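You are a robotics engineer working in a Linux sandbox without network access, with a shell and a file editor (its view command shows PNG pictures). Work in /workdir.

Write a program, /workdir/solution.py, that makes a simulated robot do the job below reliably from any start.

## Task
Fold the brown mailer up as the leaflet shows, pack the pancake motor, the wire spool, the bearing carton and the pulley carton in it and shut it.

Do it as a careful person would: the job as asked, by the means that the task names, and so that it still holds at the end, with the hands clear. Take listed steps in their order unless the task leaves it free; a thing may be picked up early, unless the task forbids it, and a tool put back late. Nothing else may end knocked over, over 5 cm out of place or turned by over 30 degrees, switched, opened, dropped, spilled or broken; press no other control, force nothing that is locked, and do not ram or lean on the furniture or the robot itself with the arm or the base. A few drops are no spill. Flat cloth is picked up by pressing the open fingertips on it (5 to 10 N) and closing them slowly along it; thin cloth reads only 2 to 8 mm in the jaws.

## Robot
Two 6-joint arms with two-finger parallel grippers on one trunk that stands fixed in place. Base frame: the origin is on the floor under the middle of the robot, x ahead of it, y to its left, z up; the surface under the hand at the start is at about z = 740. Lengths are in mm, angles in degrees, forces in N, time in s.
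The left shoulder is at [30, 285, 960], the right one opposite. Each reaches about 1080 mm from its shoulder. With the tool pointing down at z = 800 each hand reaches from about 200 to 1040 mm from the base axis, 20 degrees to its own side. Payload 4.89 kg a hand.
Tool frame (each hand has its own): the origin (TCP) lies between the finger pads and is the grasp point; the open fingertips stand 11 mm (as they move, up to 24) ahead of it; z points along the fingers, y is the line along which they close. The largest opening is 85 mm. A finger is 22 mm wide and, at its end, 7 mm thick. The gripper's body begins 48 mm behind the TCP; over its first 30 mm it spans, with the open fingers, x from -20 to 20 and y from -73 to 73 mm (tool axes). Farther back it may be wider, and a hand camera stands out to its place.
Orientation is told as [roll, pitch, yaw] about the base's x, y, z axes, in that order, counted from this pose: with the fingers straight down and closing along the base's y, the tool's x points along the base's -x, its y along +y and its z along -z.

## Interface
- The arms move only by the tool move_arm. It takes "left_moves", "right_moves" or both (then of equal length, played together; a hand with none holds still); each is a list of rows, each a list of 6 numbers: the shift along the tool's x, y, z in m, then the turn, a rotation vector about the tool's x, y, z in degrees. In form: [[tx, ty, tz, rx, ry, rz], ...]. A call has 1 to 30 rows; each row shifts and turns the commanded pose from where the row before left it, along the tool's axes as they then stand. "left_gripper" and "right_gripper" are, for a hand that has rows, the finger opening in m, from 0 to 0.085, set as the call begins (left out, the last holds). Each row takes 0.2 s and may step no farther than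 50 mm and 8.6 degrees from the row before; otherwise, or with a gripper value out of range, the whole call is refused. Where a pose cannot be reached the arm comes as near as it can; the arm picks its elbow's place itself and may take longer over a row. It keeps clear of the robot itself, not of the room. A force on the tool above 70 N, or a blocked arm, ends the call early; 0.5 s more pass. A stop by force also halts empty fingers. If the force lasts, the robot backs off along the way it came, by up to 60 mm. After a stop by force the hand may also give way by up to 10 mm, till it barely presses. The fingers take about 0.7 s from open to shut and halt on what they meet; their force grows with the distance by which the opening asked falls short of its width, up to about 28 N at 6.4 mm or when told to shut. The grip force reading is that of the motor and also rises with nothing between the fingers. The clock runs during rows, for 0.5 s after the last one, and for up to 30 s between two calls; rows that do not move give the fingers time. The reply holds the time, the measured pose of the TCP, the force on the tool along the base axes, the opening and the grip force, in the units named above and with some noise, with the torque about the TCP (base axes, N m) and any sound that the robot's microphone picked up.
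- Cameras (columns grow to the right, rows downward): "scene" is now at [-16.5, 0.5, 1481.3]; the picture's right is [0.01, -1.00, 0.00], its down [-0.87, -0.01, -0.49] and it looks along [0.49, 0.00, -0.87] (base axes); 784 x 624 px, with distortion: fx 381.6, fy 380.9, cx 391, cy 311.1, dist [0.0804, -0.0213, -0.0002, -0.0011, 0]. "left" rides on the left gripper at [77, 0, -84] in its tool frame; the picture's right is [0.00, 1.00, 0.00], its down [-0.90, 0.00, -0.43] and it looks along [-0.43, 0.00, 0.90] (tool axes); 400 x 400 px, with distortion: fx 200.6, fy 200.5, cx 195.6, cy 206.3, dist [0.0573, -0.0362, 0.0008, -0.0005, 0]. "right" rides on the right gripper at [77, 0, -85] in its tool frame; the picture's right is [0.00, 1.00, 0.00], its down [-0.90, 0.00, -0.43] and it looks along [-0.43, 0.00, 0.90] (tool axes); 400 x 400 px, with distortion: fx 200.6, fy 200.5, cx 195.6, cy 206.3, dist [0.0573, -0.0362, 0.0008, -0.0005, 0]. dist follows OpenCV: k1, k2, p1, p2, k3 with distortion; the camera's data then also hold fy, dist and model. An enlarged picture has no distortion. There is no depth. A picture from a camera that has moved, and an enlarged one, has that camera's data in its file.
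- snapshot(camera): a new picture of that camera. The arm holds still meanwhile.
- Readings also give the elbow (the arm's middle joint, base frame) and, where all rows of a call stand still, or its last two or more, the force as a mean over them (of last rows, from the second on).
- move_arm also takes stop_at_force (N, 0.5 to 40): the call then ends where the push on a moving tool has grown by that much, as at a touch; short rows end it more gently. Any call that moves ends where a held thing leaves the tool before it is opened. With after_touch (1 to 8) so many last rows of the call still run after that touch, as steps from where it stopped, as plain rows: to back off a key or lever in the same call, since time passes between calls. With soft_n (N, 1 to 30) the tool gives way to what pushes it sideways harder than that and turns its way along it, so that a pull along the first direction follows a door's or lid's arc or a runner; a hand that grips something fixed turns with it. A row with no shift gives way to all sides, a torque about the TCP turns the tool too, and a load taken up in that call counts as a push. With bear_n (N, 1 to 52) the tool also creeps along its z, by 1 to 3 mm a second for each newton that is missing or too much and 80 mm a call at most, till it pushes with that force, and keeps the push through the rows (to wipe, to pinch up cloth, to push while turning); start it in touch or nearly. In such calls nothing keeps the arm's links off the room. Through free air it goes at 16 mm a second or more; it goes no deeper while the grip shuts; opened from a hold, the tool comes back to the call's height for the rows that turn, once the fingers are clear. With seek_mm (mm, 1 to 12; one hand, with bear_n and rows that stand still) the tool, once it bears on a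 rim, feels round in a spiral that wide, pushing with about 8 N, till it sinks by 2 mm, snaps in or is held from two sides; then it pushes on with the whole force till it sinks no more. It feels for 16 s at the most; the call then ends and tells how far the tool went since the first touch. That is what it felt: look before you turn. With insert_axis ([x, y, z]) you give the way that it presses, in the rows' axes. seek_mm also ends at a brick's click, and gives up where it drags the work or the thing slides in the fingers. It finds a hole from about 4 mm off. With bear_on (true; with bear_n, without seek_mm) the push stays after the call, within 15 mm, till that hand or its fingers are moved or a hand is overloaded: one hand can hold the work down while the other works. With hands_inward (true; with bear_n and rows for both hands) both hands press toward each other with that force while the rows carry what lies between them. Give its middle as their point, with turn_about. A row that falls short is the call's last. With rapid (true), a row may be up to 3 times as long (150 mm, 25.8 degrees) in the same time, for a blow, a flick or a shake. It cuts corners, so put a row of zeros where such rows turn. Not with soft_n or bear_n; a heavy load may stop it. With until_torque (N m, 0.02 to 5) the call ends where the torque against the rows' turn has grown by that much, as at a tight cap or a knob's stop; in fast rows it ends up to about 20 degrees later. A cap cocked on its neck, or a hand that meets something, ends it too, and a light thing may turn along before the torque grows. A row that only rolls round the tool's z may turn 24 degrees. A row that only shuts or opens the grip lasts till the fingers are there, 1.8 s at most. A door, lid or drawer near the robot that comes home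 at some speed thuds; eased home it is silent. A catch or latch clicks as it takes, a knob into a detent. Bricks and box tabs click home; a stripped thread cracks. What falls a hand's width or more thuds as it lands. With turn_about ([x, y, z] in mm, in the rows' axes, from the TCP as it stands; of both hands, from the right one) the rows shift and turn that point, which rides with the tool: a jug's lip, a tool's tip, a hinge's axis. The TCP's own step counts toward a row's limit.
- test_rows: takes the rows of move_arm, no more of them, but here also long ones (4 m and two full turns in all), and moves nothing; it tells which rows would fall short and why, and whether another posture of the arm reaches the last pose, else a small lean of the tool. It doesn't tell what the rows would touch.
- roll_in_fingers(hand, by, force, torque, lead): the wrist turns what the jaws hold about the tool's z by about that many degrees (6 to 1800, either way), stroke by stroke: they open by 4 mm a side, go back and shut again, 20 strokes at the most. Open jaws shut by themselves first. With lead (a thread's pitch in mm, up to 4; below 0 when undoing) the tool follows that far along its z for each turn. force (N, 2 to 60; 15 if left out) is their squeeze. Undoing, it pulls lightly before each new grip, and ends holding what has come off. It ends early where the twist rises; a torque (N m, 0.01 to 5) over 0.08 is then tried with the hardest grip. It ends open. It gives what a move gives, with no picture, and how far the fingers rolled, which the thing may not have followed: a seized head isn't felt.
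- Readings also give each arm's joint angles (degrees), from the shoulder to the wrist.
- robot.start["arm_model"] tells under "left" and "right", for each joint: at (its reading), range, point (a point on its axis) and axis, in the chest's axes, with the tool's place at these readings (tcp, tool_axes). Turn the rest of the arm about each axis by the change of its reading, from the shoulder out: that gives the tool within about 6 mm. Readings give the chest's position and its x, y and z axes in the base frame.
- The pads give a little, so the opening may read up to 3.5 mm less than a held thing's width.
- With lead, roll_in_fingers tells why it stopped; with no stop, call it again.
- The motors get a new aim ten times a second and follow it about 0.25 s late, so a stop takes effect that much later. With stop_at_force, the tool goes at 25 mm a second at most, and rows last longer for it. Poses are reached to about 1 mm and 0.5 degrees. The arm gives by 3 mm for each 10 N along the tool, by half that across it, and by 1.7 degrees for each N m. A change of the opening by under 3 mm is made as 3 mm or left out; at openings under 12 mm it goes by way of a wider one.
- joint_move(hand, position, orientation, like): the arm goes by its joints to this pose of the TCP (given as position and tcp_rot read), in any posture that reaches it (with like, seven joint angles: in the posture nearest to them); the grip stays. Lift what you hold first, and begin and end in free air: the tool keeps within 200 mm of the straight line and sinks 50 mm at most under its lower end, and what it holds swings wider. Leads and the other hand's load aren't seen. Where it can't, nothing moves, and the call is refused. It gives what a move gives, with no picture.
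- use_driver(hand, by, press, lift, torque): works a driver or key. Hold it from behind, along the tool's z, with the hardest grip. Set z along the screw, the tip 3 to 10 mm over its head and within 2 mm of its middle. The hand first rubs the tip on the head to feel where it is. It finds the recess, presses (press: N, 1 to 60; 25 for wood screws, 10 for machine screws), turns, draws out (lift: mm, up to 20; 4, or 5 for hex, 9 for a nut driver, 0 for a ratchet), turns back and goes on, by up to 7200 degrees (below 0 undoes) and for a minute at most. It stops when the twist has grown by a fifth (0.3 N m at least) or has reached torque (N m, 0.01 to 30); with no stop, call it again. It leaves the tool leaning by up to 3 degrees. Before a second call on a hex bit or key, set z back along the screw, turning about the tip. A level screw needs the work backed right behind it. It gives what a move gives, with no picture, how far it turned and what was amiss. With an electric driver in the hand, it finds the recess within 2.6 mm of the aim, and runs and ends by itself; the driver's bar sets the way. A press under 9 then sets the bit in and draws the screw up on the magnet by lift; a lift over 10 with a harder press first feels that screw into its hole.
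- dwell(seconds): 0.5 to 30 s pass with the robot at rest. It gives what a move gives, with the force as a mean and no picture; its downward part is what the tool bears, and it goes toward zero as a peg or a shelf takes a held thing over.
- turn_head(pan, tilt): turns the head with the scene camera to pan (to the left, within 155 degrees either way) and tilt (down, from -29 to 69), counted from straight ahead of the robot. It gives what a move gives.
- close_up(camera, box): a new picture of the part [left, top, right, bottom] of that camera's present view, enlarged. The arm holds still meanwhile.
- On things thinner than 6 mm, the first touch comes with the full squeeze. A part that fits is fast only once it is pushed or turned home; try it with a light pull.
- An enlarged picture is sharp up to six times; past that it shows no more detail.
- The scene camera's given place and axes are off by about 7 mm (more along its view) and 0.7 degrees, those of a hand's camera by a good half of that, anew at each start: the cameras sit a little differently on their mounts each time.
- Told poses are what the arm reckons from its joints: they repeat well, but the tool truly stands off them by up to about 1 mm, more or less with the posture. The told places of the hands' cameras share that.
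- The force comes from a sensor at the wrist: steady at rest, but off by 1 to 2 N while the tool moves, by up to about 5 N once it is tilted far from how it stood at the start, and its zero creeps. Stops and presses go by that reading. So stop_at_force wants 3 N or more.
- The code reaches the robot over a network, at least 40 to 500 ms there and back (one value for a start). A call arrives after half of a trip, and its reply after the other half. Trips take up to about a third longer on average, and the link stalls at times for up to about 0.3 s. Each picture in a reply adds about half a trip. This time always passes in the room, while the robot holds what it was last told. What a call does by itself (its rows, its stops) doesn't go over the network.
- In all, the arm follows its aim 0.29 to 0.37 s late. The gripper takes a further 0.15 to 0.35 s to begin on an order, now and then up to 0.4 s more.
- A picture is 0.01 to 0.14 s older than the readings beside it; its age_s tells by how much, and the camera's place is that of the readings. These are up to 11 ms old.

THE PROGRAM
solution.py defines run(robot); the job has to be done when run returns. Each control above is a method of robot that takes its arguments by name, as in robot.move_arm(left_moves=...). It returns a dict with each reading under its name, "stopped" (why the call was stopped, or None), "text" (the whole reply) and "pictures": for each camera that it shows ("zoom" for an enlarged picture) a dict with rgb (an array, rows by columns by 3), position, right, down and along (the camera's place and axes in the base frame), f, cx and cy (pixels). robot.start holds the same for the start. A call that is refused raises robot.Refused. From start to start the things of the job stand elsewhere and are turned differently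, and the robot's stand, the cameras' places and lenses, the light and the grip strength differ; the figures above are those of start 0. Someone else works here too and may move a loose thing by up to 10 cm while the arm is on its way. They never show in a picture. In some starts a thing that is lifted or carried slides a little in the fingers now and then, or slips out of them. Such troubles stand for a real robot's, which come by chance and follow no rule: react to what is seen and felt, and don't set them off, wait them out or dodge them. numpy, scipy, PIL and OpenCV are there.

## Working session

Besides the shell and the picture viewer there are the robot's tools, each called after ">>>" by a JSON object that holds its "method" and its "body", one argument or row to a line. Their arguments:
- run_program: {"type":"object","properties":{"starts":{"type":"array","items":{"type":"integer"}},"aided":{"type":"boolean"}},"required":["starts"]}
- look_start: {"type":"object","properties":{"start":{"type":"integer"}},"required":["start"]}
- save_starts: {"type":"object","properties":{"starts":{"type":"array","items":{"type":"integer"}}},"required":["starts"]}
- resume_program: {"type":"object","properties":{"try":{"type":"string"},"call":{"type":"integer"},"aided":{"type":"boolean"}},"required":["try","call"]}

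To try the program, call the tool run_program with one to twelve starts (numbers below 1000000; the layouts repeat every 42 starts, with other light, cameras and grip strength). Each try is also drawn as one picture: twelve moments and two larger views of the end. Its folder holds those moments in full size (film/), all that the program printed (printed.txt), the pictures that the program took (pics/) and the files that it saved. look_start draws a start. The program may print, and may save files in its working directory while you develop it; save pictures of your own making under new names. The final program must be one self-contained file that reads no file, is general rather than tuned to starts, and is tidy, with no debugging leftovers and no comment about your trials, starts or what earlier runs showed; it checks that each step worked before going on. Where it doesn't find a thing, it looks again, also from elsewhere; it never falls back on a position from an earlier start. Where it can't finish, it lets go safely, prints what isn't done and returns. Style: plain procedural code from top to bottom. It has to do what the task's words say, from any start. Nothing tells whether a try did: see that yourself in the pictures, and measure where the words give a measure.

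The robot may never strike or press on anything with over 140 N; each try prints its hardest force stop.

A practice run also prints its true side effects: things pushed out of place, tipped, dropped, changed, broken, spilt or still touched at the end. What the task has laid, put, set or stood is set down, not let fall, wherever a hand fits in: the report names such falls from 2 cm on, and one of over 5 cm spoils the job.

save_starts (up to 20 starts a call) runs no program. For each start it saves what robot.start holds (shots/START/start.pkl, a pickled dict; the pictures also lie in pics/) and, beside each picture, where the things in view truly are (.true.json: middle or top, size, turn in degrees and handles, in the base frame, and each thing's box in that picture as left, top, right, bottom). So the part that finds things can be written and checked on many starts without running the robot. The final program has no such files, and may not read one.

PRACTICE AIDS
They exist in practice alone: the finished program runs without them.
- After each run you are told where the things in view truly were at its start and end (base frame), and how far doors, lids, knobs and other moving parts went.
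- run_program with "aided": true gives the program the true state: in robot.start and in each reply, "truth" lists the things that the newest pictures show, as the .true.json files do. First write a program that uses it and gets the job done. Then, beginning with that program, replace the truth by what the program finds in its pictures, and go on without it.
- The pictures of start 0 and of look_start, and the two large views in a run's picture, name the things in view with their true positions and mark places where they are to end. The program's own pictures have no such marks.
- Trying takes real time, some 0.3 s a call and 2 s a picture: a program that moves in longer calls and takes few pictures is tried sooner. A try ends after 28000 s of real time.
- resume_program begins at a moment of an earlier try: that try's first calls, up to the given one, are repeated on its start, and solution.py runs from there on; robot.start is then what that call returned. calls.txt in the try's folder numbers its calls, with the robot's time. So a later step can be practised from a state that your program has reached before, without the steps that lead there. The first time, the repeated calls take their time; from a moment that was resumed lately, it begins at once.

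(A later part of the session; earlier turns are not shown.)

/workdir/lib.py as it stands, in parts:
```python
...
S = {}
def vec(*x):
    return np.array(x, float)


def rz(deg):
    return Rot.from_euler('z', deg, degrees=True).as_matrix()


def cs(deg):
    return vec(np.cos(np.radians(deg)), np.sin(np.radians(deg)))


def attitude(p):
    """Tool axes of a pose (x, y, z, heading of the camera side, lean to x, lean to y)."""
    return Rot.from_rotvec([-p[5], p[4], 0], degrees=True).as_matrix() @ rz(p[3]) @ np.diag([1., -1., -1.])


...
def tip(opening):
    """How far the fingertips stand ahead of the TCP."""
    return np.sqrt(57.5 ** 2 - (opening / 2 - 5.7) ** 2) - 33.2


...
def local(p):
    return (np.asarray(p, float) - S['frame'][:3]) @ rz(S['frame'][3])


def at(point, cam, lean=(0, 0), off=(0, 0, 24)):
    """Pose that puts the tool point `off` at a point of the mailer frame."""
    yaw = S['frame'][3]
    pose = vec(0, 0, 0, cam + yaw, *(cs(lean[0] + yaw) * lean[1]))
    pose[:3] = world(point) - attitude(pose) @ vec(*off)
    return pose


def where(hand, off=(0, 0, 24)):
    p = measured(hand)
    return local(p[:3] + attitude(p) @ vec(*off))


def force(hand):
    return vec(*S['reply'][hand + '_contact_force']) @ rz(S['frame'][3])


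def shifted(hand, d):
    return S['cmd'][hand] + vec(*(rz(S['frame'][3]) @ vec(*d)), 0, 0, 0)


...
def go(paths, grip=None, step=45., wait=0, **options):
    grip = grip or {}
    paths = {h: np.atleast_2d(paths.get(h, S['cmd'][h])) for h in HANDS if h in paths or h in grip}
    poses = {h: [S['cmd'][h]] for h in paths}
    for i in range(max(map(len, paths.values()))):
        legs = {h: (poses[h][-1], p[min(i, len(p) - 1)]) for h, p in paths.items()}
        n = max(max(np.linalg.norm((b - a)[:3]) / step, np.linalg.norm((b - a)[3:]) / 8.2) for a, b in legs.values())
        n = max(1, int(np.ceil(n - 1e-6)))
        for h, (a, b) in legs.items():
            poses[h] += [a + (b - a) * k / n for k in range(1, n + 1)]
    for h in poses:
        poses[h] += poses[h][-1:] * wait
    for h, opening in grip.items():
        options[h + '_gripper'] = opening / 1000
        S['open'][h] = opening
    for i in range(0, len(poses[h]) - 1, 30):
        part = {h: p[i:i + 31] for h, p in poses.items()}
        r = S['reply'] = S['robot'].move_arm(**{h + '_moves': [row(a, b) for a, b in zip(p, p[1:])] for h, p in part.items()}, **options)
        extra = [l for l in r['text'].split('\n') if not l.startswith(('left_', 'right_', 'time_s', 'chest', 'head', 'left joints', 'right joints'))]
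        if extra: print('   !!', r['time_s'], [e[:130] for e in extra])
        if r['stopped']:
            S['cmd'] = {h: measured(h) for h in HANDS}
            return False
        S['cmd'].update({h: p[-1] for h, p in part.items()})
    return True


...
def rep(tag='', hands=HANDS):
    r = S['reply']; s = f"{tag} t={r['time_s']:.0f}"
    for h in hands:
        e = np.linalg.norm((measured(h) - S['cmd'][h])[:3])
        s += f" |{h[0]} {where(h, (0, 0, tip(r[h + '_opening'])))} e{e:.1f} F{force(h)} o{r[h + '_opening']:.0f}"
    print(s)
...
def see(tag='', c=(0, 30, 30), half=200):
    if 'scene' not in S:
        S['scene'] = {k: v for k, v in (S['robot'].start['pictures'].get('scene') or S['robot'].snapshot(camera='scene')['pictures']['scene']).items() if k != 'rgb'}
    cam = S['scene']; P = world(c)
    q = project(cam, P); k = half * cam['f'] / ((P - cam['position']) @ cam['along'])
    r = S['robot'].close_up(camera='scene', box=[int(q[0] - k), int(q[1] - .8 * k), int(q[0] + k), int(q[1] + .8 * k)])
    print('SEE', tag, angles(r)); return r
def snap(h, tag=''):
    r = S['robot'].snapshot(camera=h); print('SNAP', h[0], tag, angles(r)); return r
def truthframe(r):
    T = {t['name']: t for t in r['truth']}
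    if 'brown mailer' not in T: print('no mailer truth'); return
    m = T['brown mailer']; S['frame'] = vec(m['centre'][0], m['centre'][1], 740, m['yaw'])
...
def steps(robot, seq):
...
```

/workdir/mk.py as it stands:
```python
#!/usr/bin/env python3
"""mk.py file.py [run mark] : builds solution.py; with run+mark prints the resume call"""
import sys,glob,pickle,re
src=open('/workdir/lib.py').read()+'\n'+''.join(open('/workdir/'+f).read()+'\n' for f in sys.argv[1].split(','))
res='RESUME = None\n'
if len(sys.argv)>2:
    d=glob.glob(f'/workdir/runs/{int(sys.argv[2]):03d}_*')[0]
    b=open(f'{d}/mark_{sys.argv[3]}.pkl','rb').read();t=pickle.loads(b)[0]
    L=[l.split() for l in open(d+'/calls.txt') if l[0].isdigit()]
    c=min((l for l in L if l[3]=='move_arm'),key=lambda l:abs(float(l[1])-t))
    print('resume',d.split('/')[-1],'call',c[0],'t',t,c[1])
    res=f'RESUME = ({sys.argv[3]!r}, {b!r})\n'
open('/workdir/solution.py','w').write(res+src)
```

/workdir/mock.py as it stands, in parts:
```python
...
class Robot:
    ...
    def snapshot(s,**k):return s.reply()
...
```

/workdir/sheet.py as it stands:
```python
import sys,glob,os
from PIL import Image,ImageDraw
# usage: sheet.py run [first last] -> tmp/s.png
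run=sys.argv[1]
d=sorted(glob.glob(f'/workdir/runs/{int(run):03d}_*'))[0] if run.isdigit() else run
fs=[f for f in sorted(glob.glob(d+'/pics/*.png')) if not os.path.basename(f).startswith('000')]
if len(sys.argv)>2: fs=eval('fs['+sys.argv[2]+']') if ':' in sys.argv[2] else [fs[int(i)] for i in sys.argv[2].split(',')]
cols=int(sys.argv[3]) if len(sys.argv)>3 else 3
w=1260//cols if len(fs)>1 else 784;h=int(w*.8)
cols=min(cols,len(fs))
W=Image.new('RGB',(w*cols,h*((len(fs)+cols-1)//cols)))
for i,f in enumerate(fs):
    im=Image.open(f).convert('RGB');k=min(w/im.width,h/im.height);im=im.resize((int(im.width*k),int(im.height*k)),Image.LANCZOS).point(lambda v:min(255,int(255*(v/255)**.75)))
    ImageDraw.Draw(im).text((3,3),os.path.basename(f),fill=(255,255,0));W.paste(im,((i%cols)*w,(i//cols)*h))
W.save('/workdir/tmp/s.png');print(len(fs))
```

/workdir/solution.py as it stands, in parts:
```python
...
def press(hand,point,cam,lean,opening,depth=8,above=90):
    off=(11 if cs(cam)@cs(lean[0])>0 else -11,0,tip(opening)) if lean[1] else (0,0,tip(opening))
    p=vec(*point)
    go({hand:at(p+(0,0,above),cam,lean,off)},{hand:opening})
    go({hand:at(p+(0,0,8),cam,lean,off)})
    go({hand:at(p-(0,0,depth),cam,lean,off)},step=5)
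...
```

>>> {"method": "run_program", "body": {
  "starts": [0],
  "aided": true
}}

```text
start 0: the program ran to its end; ended at 78 s after 53 calls; force stops 1, the hardest at 70 N; side effects: mailer is still touched; picture: runs/009_start0/film.png
truly, at the start (base frame, mm): brown mailer middle [360.0, 152.0, 741.0], turned -83.0 degrees; pancake motor middle [409.0, -132.0, 764.0], turned -97.0 degrees; brown mailer inside top [364.0, 153.0, 743.0], turned -83.0 degrees; wire spool middle [400.0, -207.0, 758.0], turned -97.0 degrees; bearing carton middle [326.0, -122.0, 758.0], turned -97.0 degrees; pulley carton middle [317.0, -197.0, 759.0], turned -97.0 degrees; mailer leaflet middle [758.0, 172.0, 873.0], turned -88.0 degrees; brown mailer tuck flap middle [607.0, 184.0, 741.0], turned to -0.0 degrees (shut 90.0, open 0.0); brown mailer lid middle [528.0, 174.0, 741.0], turned to -0.0 degrees (shut 90.0, open 0.0); brown mailer right lid wing middle [542.0, 71.0, 741.0], turned to 0.0 degrees (shut 90.0, open 0.0); brown mailer left lid wing middle [516.0, 276.0, 741.0], turned to 0.0 degrees (shut 90.0, open 0.0); brown mailer back wall middle [445.0, 163.0, 741.0], turned to -0.0 degrees (shut 90.0, open 0.0); brown mailer right back ear middle [458.0, 49.0, 741.0], turned to 0.0 degrees (shut 90.0, open 0.0); brown mailer left back ear middle [429.0, 277.0, 741.0], turned to 0.0 degrees (shut 90.0, open 0.0); brown mailer right outer wall middle [375.0, 31.0, 741.0], turned to -0.0 degrees (shut 90.0, open 0.0); brown mailer left outer wall middle [344.0, 274.0, 741.0], turned to -0.0 degrees (shut 90.0, open 0.0)
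truly, at the end (base frame, mm): brown mailer middle [336.0, 186.0, 741.0], turned -84.0 degrees; pancake motor middle [409.0, -132.0, 764.0], turned -97.0 degrees; brown mailer inside top [340.0, 186.0, 743.0], turned -84.0 degrees; wire spool middle [400.0, -207.0, 758.0], turned -97.0 degrees; bearing carton middle [326.0, -122.0, 758.0], turned -97.0 degrees; brown mailer front wall middle [251.0, 178.0, 742.0], turned to 0.8 degrees (shut 90.0, open 0.0); brown mailer back wall middle [421.0, 194.0, 741.0], turned to -0.0 degrees (shut 90.0, open 0.0); brown mailer left outer wall middle [324.0, 308.0, 742.0], turned to 0.2 degrees (shut 90.0, open 0.0); brown mailer right outer wall middle [348.0, 64.0, 742.0], turned to 0.2 degrees (shut 90.0, open 0.0); brown mailer left front ear middle [241.0, 292.0, 742.0], turned to 0.9 degrees (shut 90.0, open 0.0); brown mailer right front ear middle [263.0, 63.0, 742.0], turned to 0.3 degrees (shut 90.0, open 0.0); brown mailer left back ear middle [408.0, 308.0, 742.0], turned to 0.0 degrees (shut 90.0, open 0.0); brown mailer right back ear middle [431.0, 80.0, 742.0], turned to 0.1 degrees (shut 90.0, open 0.0); brown mailer left wall top middle [321.0, 340.0, 742.0], turned to -0.0 degrees (shut 90.0, open 0.0); brown mailer right wall top middle [351.0, 32.0, 742.0], turned to -0.0 degrees (shut 90.0, open 0.0); brown mailer lid middle [504.0, 203.0, 742.0], turned to 0.2 degrees (shut 90.0, open 0.0)
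truly, parts that move: brown mailer tuck flap turns from 90 (shut) to 0 (open) degrees: -0 at the start, -0 to 5.6 on the way, 0.1 at the end; brown mailer lid turns from 90 (shut) to 0 (open) degrees: -0 at the start, -0 to 7.1 on the way, 0.2 at the end; brown mailer right lid wing turns from 90 (shut) to 0 (open) degrees: 0 at the start, 0 to 0 on the way, 0 at the end; brown mailer left lid wing turns from 90 (shut) to 0 (open) degrees: 0 at the start, 0 to 0 on the way, 0 at the end; brown mailer back wall turns from 90 (shut) to 0 (open) degrees: -0 at the start, -0 to 2.6 on the way, -0 at the end; brown mailer right back ear turns from 90 (shut) to 0 (open) degrees: 0 at the start, 0 to 0.1 on the way, 0.1 at the end; brown mailer left back ear turns from 90 (shut) to 0 (open) degrees: 0 at the start, 0 to 0 on the way, 0 at the end; brown mailer right outer wall turns from 90 (shut) to 0 (open) degrees: -0 at the start, -0 to 0.2 on the way, 0.2 at the end
== drag
drag t=7 |l [0.3 0.2 2.7] e3.2 F[-1.4 -1.  10.2] o72
dragged t=10 |l [1.3 1.3 2.5] e3.5 F[4.2 0.2 9.3] o72
   !! 10.8 ['stopped in row 3 (left hand): the held thing left the tool; the commanded pose is now the measured one']
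SEE dragged M[20. 14.  2.] -84/0 
[342. 185. 740. -84.]
== front
hold t=20 |l [2.4 8.5 7.1] e7.2 F[-0.8 -5.8 23.1] o86
 lift 0:r54.5 N6.3 T-2.9 | 10:r53.4 N4.6 T2.6 | 20:r51.9 N6.2 T4.9 | 30:r50.9 N0.1 T0.7 | 40:r49.4 N1.2 T0.6 | 50:r47.9 N0.0 T0.5
SNAP r  M[0.2 2.  1. ] -84/0 
== tuck
SEE front M[0.2 2.  2. ] -84/0 
hold t=46 |r [-4.9 -6.9  8.1] e7.9 F[ 4.7 -2.  17.4] o72
   !! 58.5 ['stops so far: 1, the hardest at 70 N', 'stopped in row 2 (right hand): the force on the tool passed its limit at 70 N (the readings are from after the stop); the commande']
 lift 0:r49.5 N5.6 T0.3 | 10:r48.8 N7.4 T0.7 | 20:r48.6 N8.5 T3.0 | 30:r48.8 N6.4 T3.3 | 40:r48.3 N10.9 T7.4 | 50:r49.2 N-0.2 T0.7
   !! 59.7 ['stops so far: 1, the hardest at 70 N']
SNAP l  M[-1.8 -7.9  1. ] -84/0 
   !! 60.9 ['stops so far: 1, the hardest at 70 N']
== lid
   !! 64.3 ['stops so far: 1, the hardest at 70 N']
   !! 65.3 ['stops so far: 1, the hardest at 70 N']
   !! 67.0 ['stops so far: 1, the hardest at 70 N']
 t=67 |l [ -0.2 273.6  44.8] e0.7 F[-0.2  0.2  0. ] o0
SEE (262, 45) M[-1.8 -7.9  1. ] -84/0 
   !! 69.6 ['stops so far: 1, the hardest at 70 N']
 t=70 |l [  0.3 201.7 144.7] e0.9 F[ 0.3 -0.  -0.1] o0
SEE (190, 145) M[-1.8 -7.9  1. ] -84/0 
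   !! 72.4 ['stops so far: 1, the hardest at 70 N']
 t=72 |l [  0.2  72.1 195.3] e1.2 F[-0.1  0.4 -0.4] o0
SEE (60, 195) M[-1.8 -7.9  1. ] -84/0 
   !! 74.0 ['stops so far: 1, the hardest at 70 N']
 t=74 |l [  0.5  32.4 187.7] e1.6 F[-0.3 -0.1  0. ] o0
SEE (20, 188) M[-1.8 -7.9  1. ] -84/0 
   !! 76.4 ['stops so far: 1, the hardest at 70 N']
SEE rel M[-1.8 -7.9  1. ] -84/0 
   !! 77.6 ['stops so far: 1, the hardest at 70 N']
== end
```

```bash
cd /workdir; python3 sheet.py 9 1:7 3; sed -n 28,42p runs/009_start0/calls.txt | tr '\n' ';'
```

```text
6
28 44.1 s move_arm;29 46.5 s move_arm;30 49.1 s move_arm;31 50.3 s move_arm;32 52.3 s move_arm;33 53.5 s move_arm;34 54.7 s move_arm;35 55.9 s move_arm;36 57.1 s move_arm;37 58.5 s move_arm;38 59.7 s move_arm;39 59.8 s snapshot;40 60.9 s move_arm;41 64.3 s move_arm;42 65.3 s move_arm;
```

View /workdir/tmp/s.png

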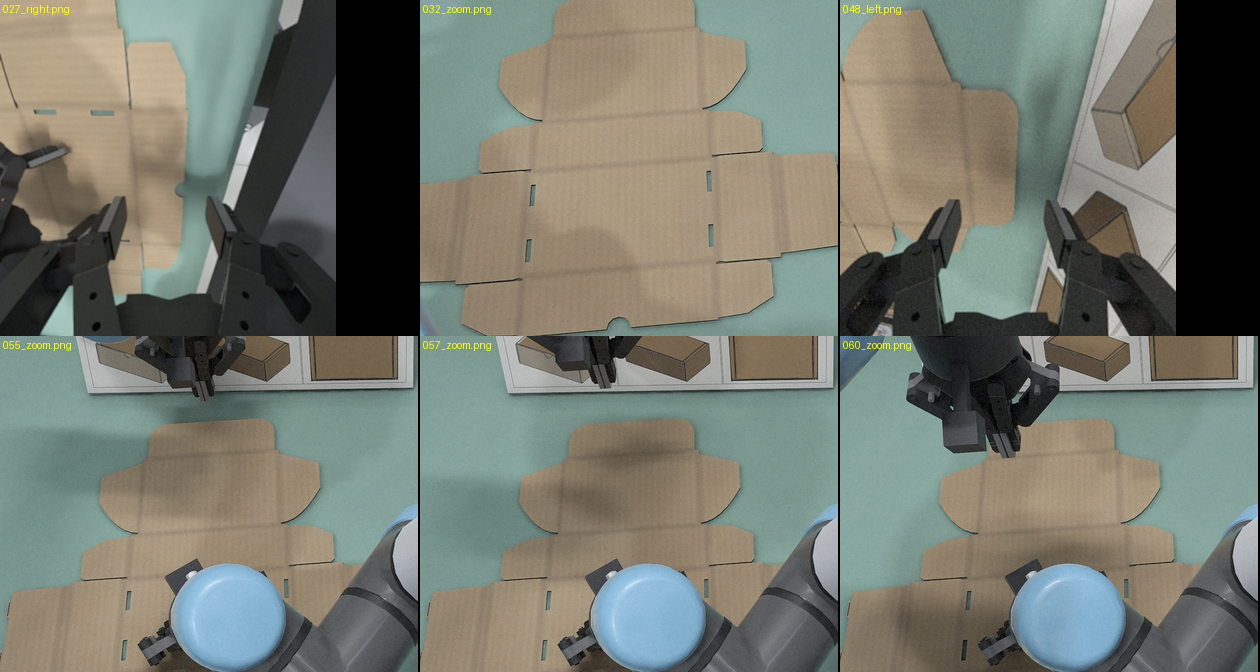

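```bash
cd /workdir
python3 - <<'E'
s=open('lib.py').read()
s=s.replace("if extra: print('   !!', r['time_s'], [e[:130] for e in extra])","extra = [e for e in extra if not e.startswith('stops so far')]\n        if extra: print('   !!', r['time_s'], [e[:130] for e in extra])")
open('lib.py','w').write(s)
E
cat > f1.py <<'E'
MOCK=False
L,R='left','right'
def hold(hand,point,cam,lean,newton=40,above=100):
    Rm=rz(-S['frame'][3])@attitude(at((0,0,0),cam,lean))
    low=min(([x,y,24] for x in(-11,11) for y in(-6.5,6.5)),key=lambda o:(Rm@o)[2])
    p=vec(*point,3-(Rm@(vec(*low)-(0,0,24)))[2])
    go({hand:at(p+(0,0,above),cam,lean)},{hand:0})
    go({hand:at(p+(0,0,6),cam,lean)})
    c,s=cs(lean[1])
    go({hand:at(p-vec(*(cs(lean[0])*s*c*.13),.3*c*c+.17*s*s)*newton,cam,lean)},step=5); rep('hold',[hand])
def park(*hands):
    go({h:shifted(h,(0,0,max(0,150-where(h)[2]))) for h in hands})
    go({h:at(*{L:((-230,0,230),-180),R:((260,0,230),0)}[h]) for h in hands})
def arc(hinge,out,a,r,t=0,side=0):
    """point at radius r, angle a over the table, t behind the card's middle"""
    c,s=cs(a); o=cs(out)
    return vec(*(vec(*hinge)+o*(r*c+t*s)+cs(out+90)*side),1.5+r*s-t*c)
def lift(hand,hinge,out,length,cam,top=50,pre=3.5,opening=60,want=12):
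    lean=(out,4.5); off=(0,opening/2*np.sign(cs(cam-90)@cs(out)),tip(opening))
    P=lambda a,r,t=2:at(arc(hinge,out,a,r,t),cam,lean,off)
    go({hand:P(0,length+8,-70)},{hand:opening})
    go({hand:P(0,length+8,-5)}); zero=force(hand)
    go({hand:[P(0,length+3,2.3),P(0,length-pre,2.)]},step=3)
    r=length-pre; a=0; log=[]
    while True:
        f=force(hand)-zero; N=f[:2]@cs(out)*cs(a)[0]+f[2]*cs(a)[1]; T=f[:2]@cs(out)*cs(a)[1]-f[2]*cs(a)[0]
        log.append(f'{a}:r{r:.1f} N{N:.1f} T{T:.1f}')
        if a>=top or (a and N<2): break
        r+=np.clip((N-want)/3.5,-2,2); a+=10
        go({hand:[P(a-5,r),P(a,r)]},step=5)
    print(' lift',' | '.join(log))
    go({hand:[P(a,length+8),P(a,length+8)+vec(*(cs(out+S['frame'][3])*25),20,0,0,0)]})
def swing(hand,hinge,out,length,cam,a0,a1,lean=None):
    lean=lean or (out,0); off=(0,-6.5*np.sign(cs(cam-90)@cs(out)),24)
    def P(a):
        p=arc(hinge,out,a,length,1.5)-(0,0,min(12,length*cs(a)[1]-4)) if a<=90 else arc(hinge,out,a,length-12,1.5)
        return at(p,cam,lean,off)
    d=vec(*(cs(out+S['frame'][3])*14),0,0,0,0)
    go({hand:P(a0)+d+(0,0,50,0,0,0)},{hand:0}); go({hand:P(a0)+d})
    go({hand:[P(a) for a in np.linspace(a0,a1,int((a1-a0)/10)+2)]},step=12); rep(a1,[hand]); snap(hand)
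    go({hand:[P(a1-15),P(a1-30),P(a1-45)]}); snap(hand,'rel')
def s_photo():
    truthframe(S['robot'].start)
    go({R:vec(450,-80,1000,-90,0,0),L:vec(450,200,1090,90-360,0,40)},{R:0})
    S['robot'].snapshot(camera='left'); see('',local((450,-80,1060)),130)
    go({R:vec(450,-80,1000,0,0,0)}); S['robot'].snapshot(camera='left')
    park(L,R)
def s_front():
    truthframe(S['robot'].start)
    hold(L,(-15,12),-180,(90,25))
    lift(R,(30,-56.5),-90,58,0); snap(R)
    swing(R,(35,-56.5),-90,58,0,18,118)
    park(L,R)
def pinch(hand,u,cam,lean=(0,0)):
    go({hand:at((u,-56.5,100),cam,lean)},{hand:30})
    go({hand:at((u,-56.5,30),cam,lean)})
    go({},{hand:0},wait=4); rep('pinch',[hand])
def s_carry():
    truthframe(see('front'))
    pinch(R,32,0)
    go({R:shifted(R,(0,0,3))})
    S['frame']=vec(328,205,740,-90)
    go({R:[at((32,-56.5,33),0),at((32,-56.5,30),0)]},step=15)
    go({},{R:30},wait=2); park(R)
    truthframe(see('carried')); print(S['frame'])
def s_tuck():
    hold(R,(0,150),0,(-90,25))
    lift(L,(0,224),90,52,-180); snap(L)
    go({R:shifted(R,(0,0,110))})
def s_lid():
    hold(R,(0,-5),0,(-90,15))
    cam=-90; lean=(90,0); off=(11,0,24)
    go({L:at((0,290,50),cam,lean,off)},{L:0},wait=2)
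    go({L:at((0,280,8),cam,lean,off)})
    for seg in ([(272,9),(269,22),(262,45)],[(245,80),(220,115),(190,145)],[(150,173),(110,188)]):
        go({L:[at((0,v,w),cam,lean,off) for v,w in seg]},step=20); rep('',[L]); see(seg[-1],(0,80,80),220)
    go({L:[at((0,200,235),cam,lean,off)]},step=30); see('rel',(0,80,80),220)
def run(robot):
    steps(robot,[('photo',s_photo),('front',s_front),('carry',s_carry),('tuck',s_tuck),('lid',s_lid),('end',lambda:0)])
E
./mk.py f1.py; python3 mock.py | grep -v lift
```

```text
== photo
== front
== carry
no mailer truth
no mailer truth
[328. 205. 740. -90.]
== tuck
   MOCK call 34 t 59 {'arms': (11, 'finger', 'finger', 6)}
   MOCK call 35 t 60 {'arms': (13, 'finger', 'finger', 1)}
   MOCK call 36 t 62 {'arms': (4, 'finger', 'finger', 5)}
   MOCK call 37 t 63 {'arms': (0, 'finger', 'finger', 1)}
   MOCK call 38 t 64 {'left leaflet': 8, 'arms': (12, 'finger', 'finger', 0)}
   MOCK call 39 t 66 {'left leaflet': 8}
   MOCK call 40 t 67 {'left leaflet': 8}
== lid
   MOCK call 41 t 68 {'left leaflet': 8, 'arms': (12, 'upper', 'body', 3)}
   MOCK call 42 t 70 {'left leaflet': 8}
   MOCK call 43 t 71 {'left leaflet': 8}
== end
total time 84 calls 50
```

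```bash
cd /workdir; sed -i 's/hold(R,(0,150),0,(-90,25))/hold(R,(30,150),0,(-75,27))/; s/lift(L,(0,224),90/lift(L,(-5,224),90/; s/hold(R,(0,-5),0,(-90,15))/hold(R,(10,-5),0,(-70,15))/' f1.py; ./mk.py f1.py; python3 mock.py | grep MOCK | grep -v leaflet
```

```text
(no output)
```

>>> {"method": "run_program", "body": {
  "starts": [0],
  "aided": true
}}

```text
start 0: the program ran to its end; ended at 100 s after 71 calls; force stops 0; side effects: mailer is still touched; picture: runs/010_start0/film.png
truly, at the start (base frame, mm): brown mailer middle [360.0, 152.0, 741.0], turned -83.0 degrees; pancake motor middle [409.0, -132.0, 764.0], turned -97.0 degrees; brown mailer inside top [364.0, 153.0, 743.0], turned -83.0 degrees; wire spool middle [400.0, -207.0, 758.0], turned -97.0 degrees; bearing carton middle [326.0, -122.0, 758.0], turned -97.0 degrees; pulley carton middle [317.0, -197.0, 759.0], turned -97.0 degrees; mailer leaflet middle [758.0, 172.0, 873.0], turned -88.0 degrees; brown mailer tuck flap middle [607.0, 184.0, 741.0], turned to -0.0 degrees (shut 90.0, open 0.0); brown mailer lid middle [528.0, 174.0, 741.0], turned to -0.0 degrees (shut 90.0, open 0.0); brown mailer right lid wing middle [542.0, 71.0, 741.0], turned to 0.0 degrees (shut 90.0, open 0.0); brown mailer left lid wing middle [516.0, 276.0, 741.0], turned to 0.0 degrees (shut 90.0, open 0.0); brown mailer back wall middle [445.0, 163.0, 741.0], turned to -0.0 degrees (shut 90.0, open 0.0); brown mailer right back ear middle [458.0, 49.0, 741.0], turned to 0.0 degrees (shut 90.0, open 0.0); brown mailer left back ear middle [429.0, 277.0, 741.0], turned to 0.0 degrees (shut 90.0, open 0.0); brown mailer right outer wall middle [375.0, 31.0, 741.0], turned to -0.0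 degrees (shut 90.0, open 0.0); brown mailer left outer wall middle [344.0, 274.0, 741.0], turned to -0.0 degrees (shut 90.0, open 0.0)
truly, at the end (base frame, mm): brown mailer middle [338.0, 156.0, 741.0], turned -84.0 degrees; pancake motor middle [409.0, -132.0, 764.0], turned -97.0 degrees; brown mailer inside top [342.0, 157.0, 743.0], turned -84.0 degrees; wire spool middle [400.0, -207.0, 758.0], turned -97.0 degrees; bearing carton middle [326.0, -122.0, 758.0], turned -97.0 degrees; pulley carton middle [317.0, -197.0, 759.0], turned -97.0 degrees; brown mailer front wall middle [262.0, 148.0, 762.0], turned to 45.0 degrees (shut 90.0, open 0.0); brown mailer back wall middle [423.0, 166.0, 746.0], turned to 8.9 degrees (shut 90.0, open 0.0); brown mailer right outer wall middle [352.0, 35.0, 741.0], turned to 0.0 degrees (shut 90.0, open 0.0); brown mailer right front ear middle [275.0, 34.0, 761.0], turned to 0.0 degrees (shut 90.0, open 0.0); brown mailer left outer wall middle [325.0, 278.0, 741.0], turned to 0.0 degrees (shut 90.0, open 0.0); brown mailer left front ear middle [250.0, 262.0, 761.0], turned to 0.0 degrees (shut 90.0, open 0.0); brown mailer right back ear middle [434.0, 52.0, 746.0], turned to 0.1 degrees (shut 90.0, open 0.0); brown mailer left back ear middle [409.0, 280.0, 746.0], turned to 0.0 degrees (shut 90.0, open 0.0); brown mailer left wall top middle [321.0, 310.0, 742.0], turned to -0.0 degrees (shut 90.0, open 0.0); brown mailer lid middle [502.0, 175.0, 771.0], turned to 12.6 degrees (shut 90.0, open 0.0)
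truly, parts that move: brown mailer tuck flap turns from 90 (shut) to 0 (open) degrees: -0 at the start, -0 to 46 on the way, 29.8 at the end; brown mailer lid turns from 90 (shut) to 0 (open) degrees: -0 at the start, -0 to 43.1 on the way, 12.6 at the end; brown mailer right lid wing turns from 90 (shut) to 0 (open) degrees: 0 at the start, 0 to 0.2 on the way, 0.2 at the end; brown mailer left lid wing turns from 90 (shut) to 0 (open) degrees: 0 at the start, 0 to 0 on the way, 0 at the end; brown mailer back wall turns from 90 (shut) to 0 (open) degrees: -0 at the start, -0.1 to 36.3 on the way, 8.9 at the end; brown mailer right back ear turns from 90 (shut) to 0 (open) degrees: 0 at the start, 0 to 0.1 on the way, 0.1 at the end; brown mailer left back ear turns from 90 (shut) to 0 (open) degrees: 0 at the start, 0 to 0 on the way, 0 at the end; brown mailer right outer wall turns from 90 (shut) to 0 (open) degrees: -0 at the start, -0 to -0 on the way, 0 at the end
== photo
SEE  M[0. 0. 1.] -83/0 
== front
hold t=19 |l [-14.2  11.5   3.1] e8.6 F[-2.3 -3.2 26.9] o0
 lift 0:r54.5 N6.2 T-2.4 | 10:r52.9 N9.3 T3.2 | 20:r52.1 N9.0 T6.2 | 30:r51.2 N9.2 T6.1 | 40:r50.4 N9.7 T6.8 | 50:r49.7 N11.1 T6.7
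SNAP r  M[0.1 1.  1. ] -82/0 FW=17
118 t=38 |r [ 34.2 -43.2  43.9] e1.4 F[-0.2 -2.9  1.4] o0
SNAP r  M[0.1 1.  1. ] -82/0 FW=116
SNAP r rel M[0.1 1.  1. ] -82/0 FW=77
== carry
SEE front M[0.2 2.  2. ] -82/0 
pinch t=51 |r [ 31.3 -55.4  30.8] e1.6 F[ 0.7 -0.1  0.5] o0
SEE carried M[48. 10.  2.] -84/0 
[338. 157. 740. -84.]
== tuck
hold t=66 |r [ 29.5 152.2   4.6] e8.4 F[ 4.2 -5.9 15.7] o0
 lift 0:r48.5 N9.3 T-0.4 | 10:r47.7 N9.5 T3.6 | 20:r47.0 N8.6 T5.1 | 30:r46.0 N8.9 T4.5 | 40:r45.1 N9.2 T5.9 | 50:r44.3 N9.4 T5.2
SNAP l  M[ 1.  -0.1  2. ] -84/0 TF=18
== lid
hold t=86 |r [ 9.8 -3.6  3.6] e9.7 F[ 6.9 -5.5 20.7] o0
 t=92 |l [  0.4 274.2  45.1] e1.1 F[-0.   4.5  0.2] o0
SEE (262, 45) M[ 1.  -0.1  1. ] -84/0 BW=3 FW=45 L=5 TF=33
 t=95 |l [  0.6 201.  144.4] e0.9 F[ 0.   2.  -0.4] o0
SEE (190, 145) M[ 1.  -0.1  1. ] -84/0 BW=15 FW=45 L=35 TF=34
 t=97 |l [  0.1 121.  187.8] e0.3 F[ 0.4  1.6 -0.5] o0
SEE (110, 188) M[ 1.  -0.1  1. ] -84/0 BW=36 FW=45 L=43 TF=30
SEE rel M[ 1.  -0.1  1. ] -84/0 BW=9 FW=45
== end
```

```bash
cd /workdir; python3 sheet.py 10 0,1,2,6,11,12 3
```

```text
6
```

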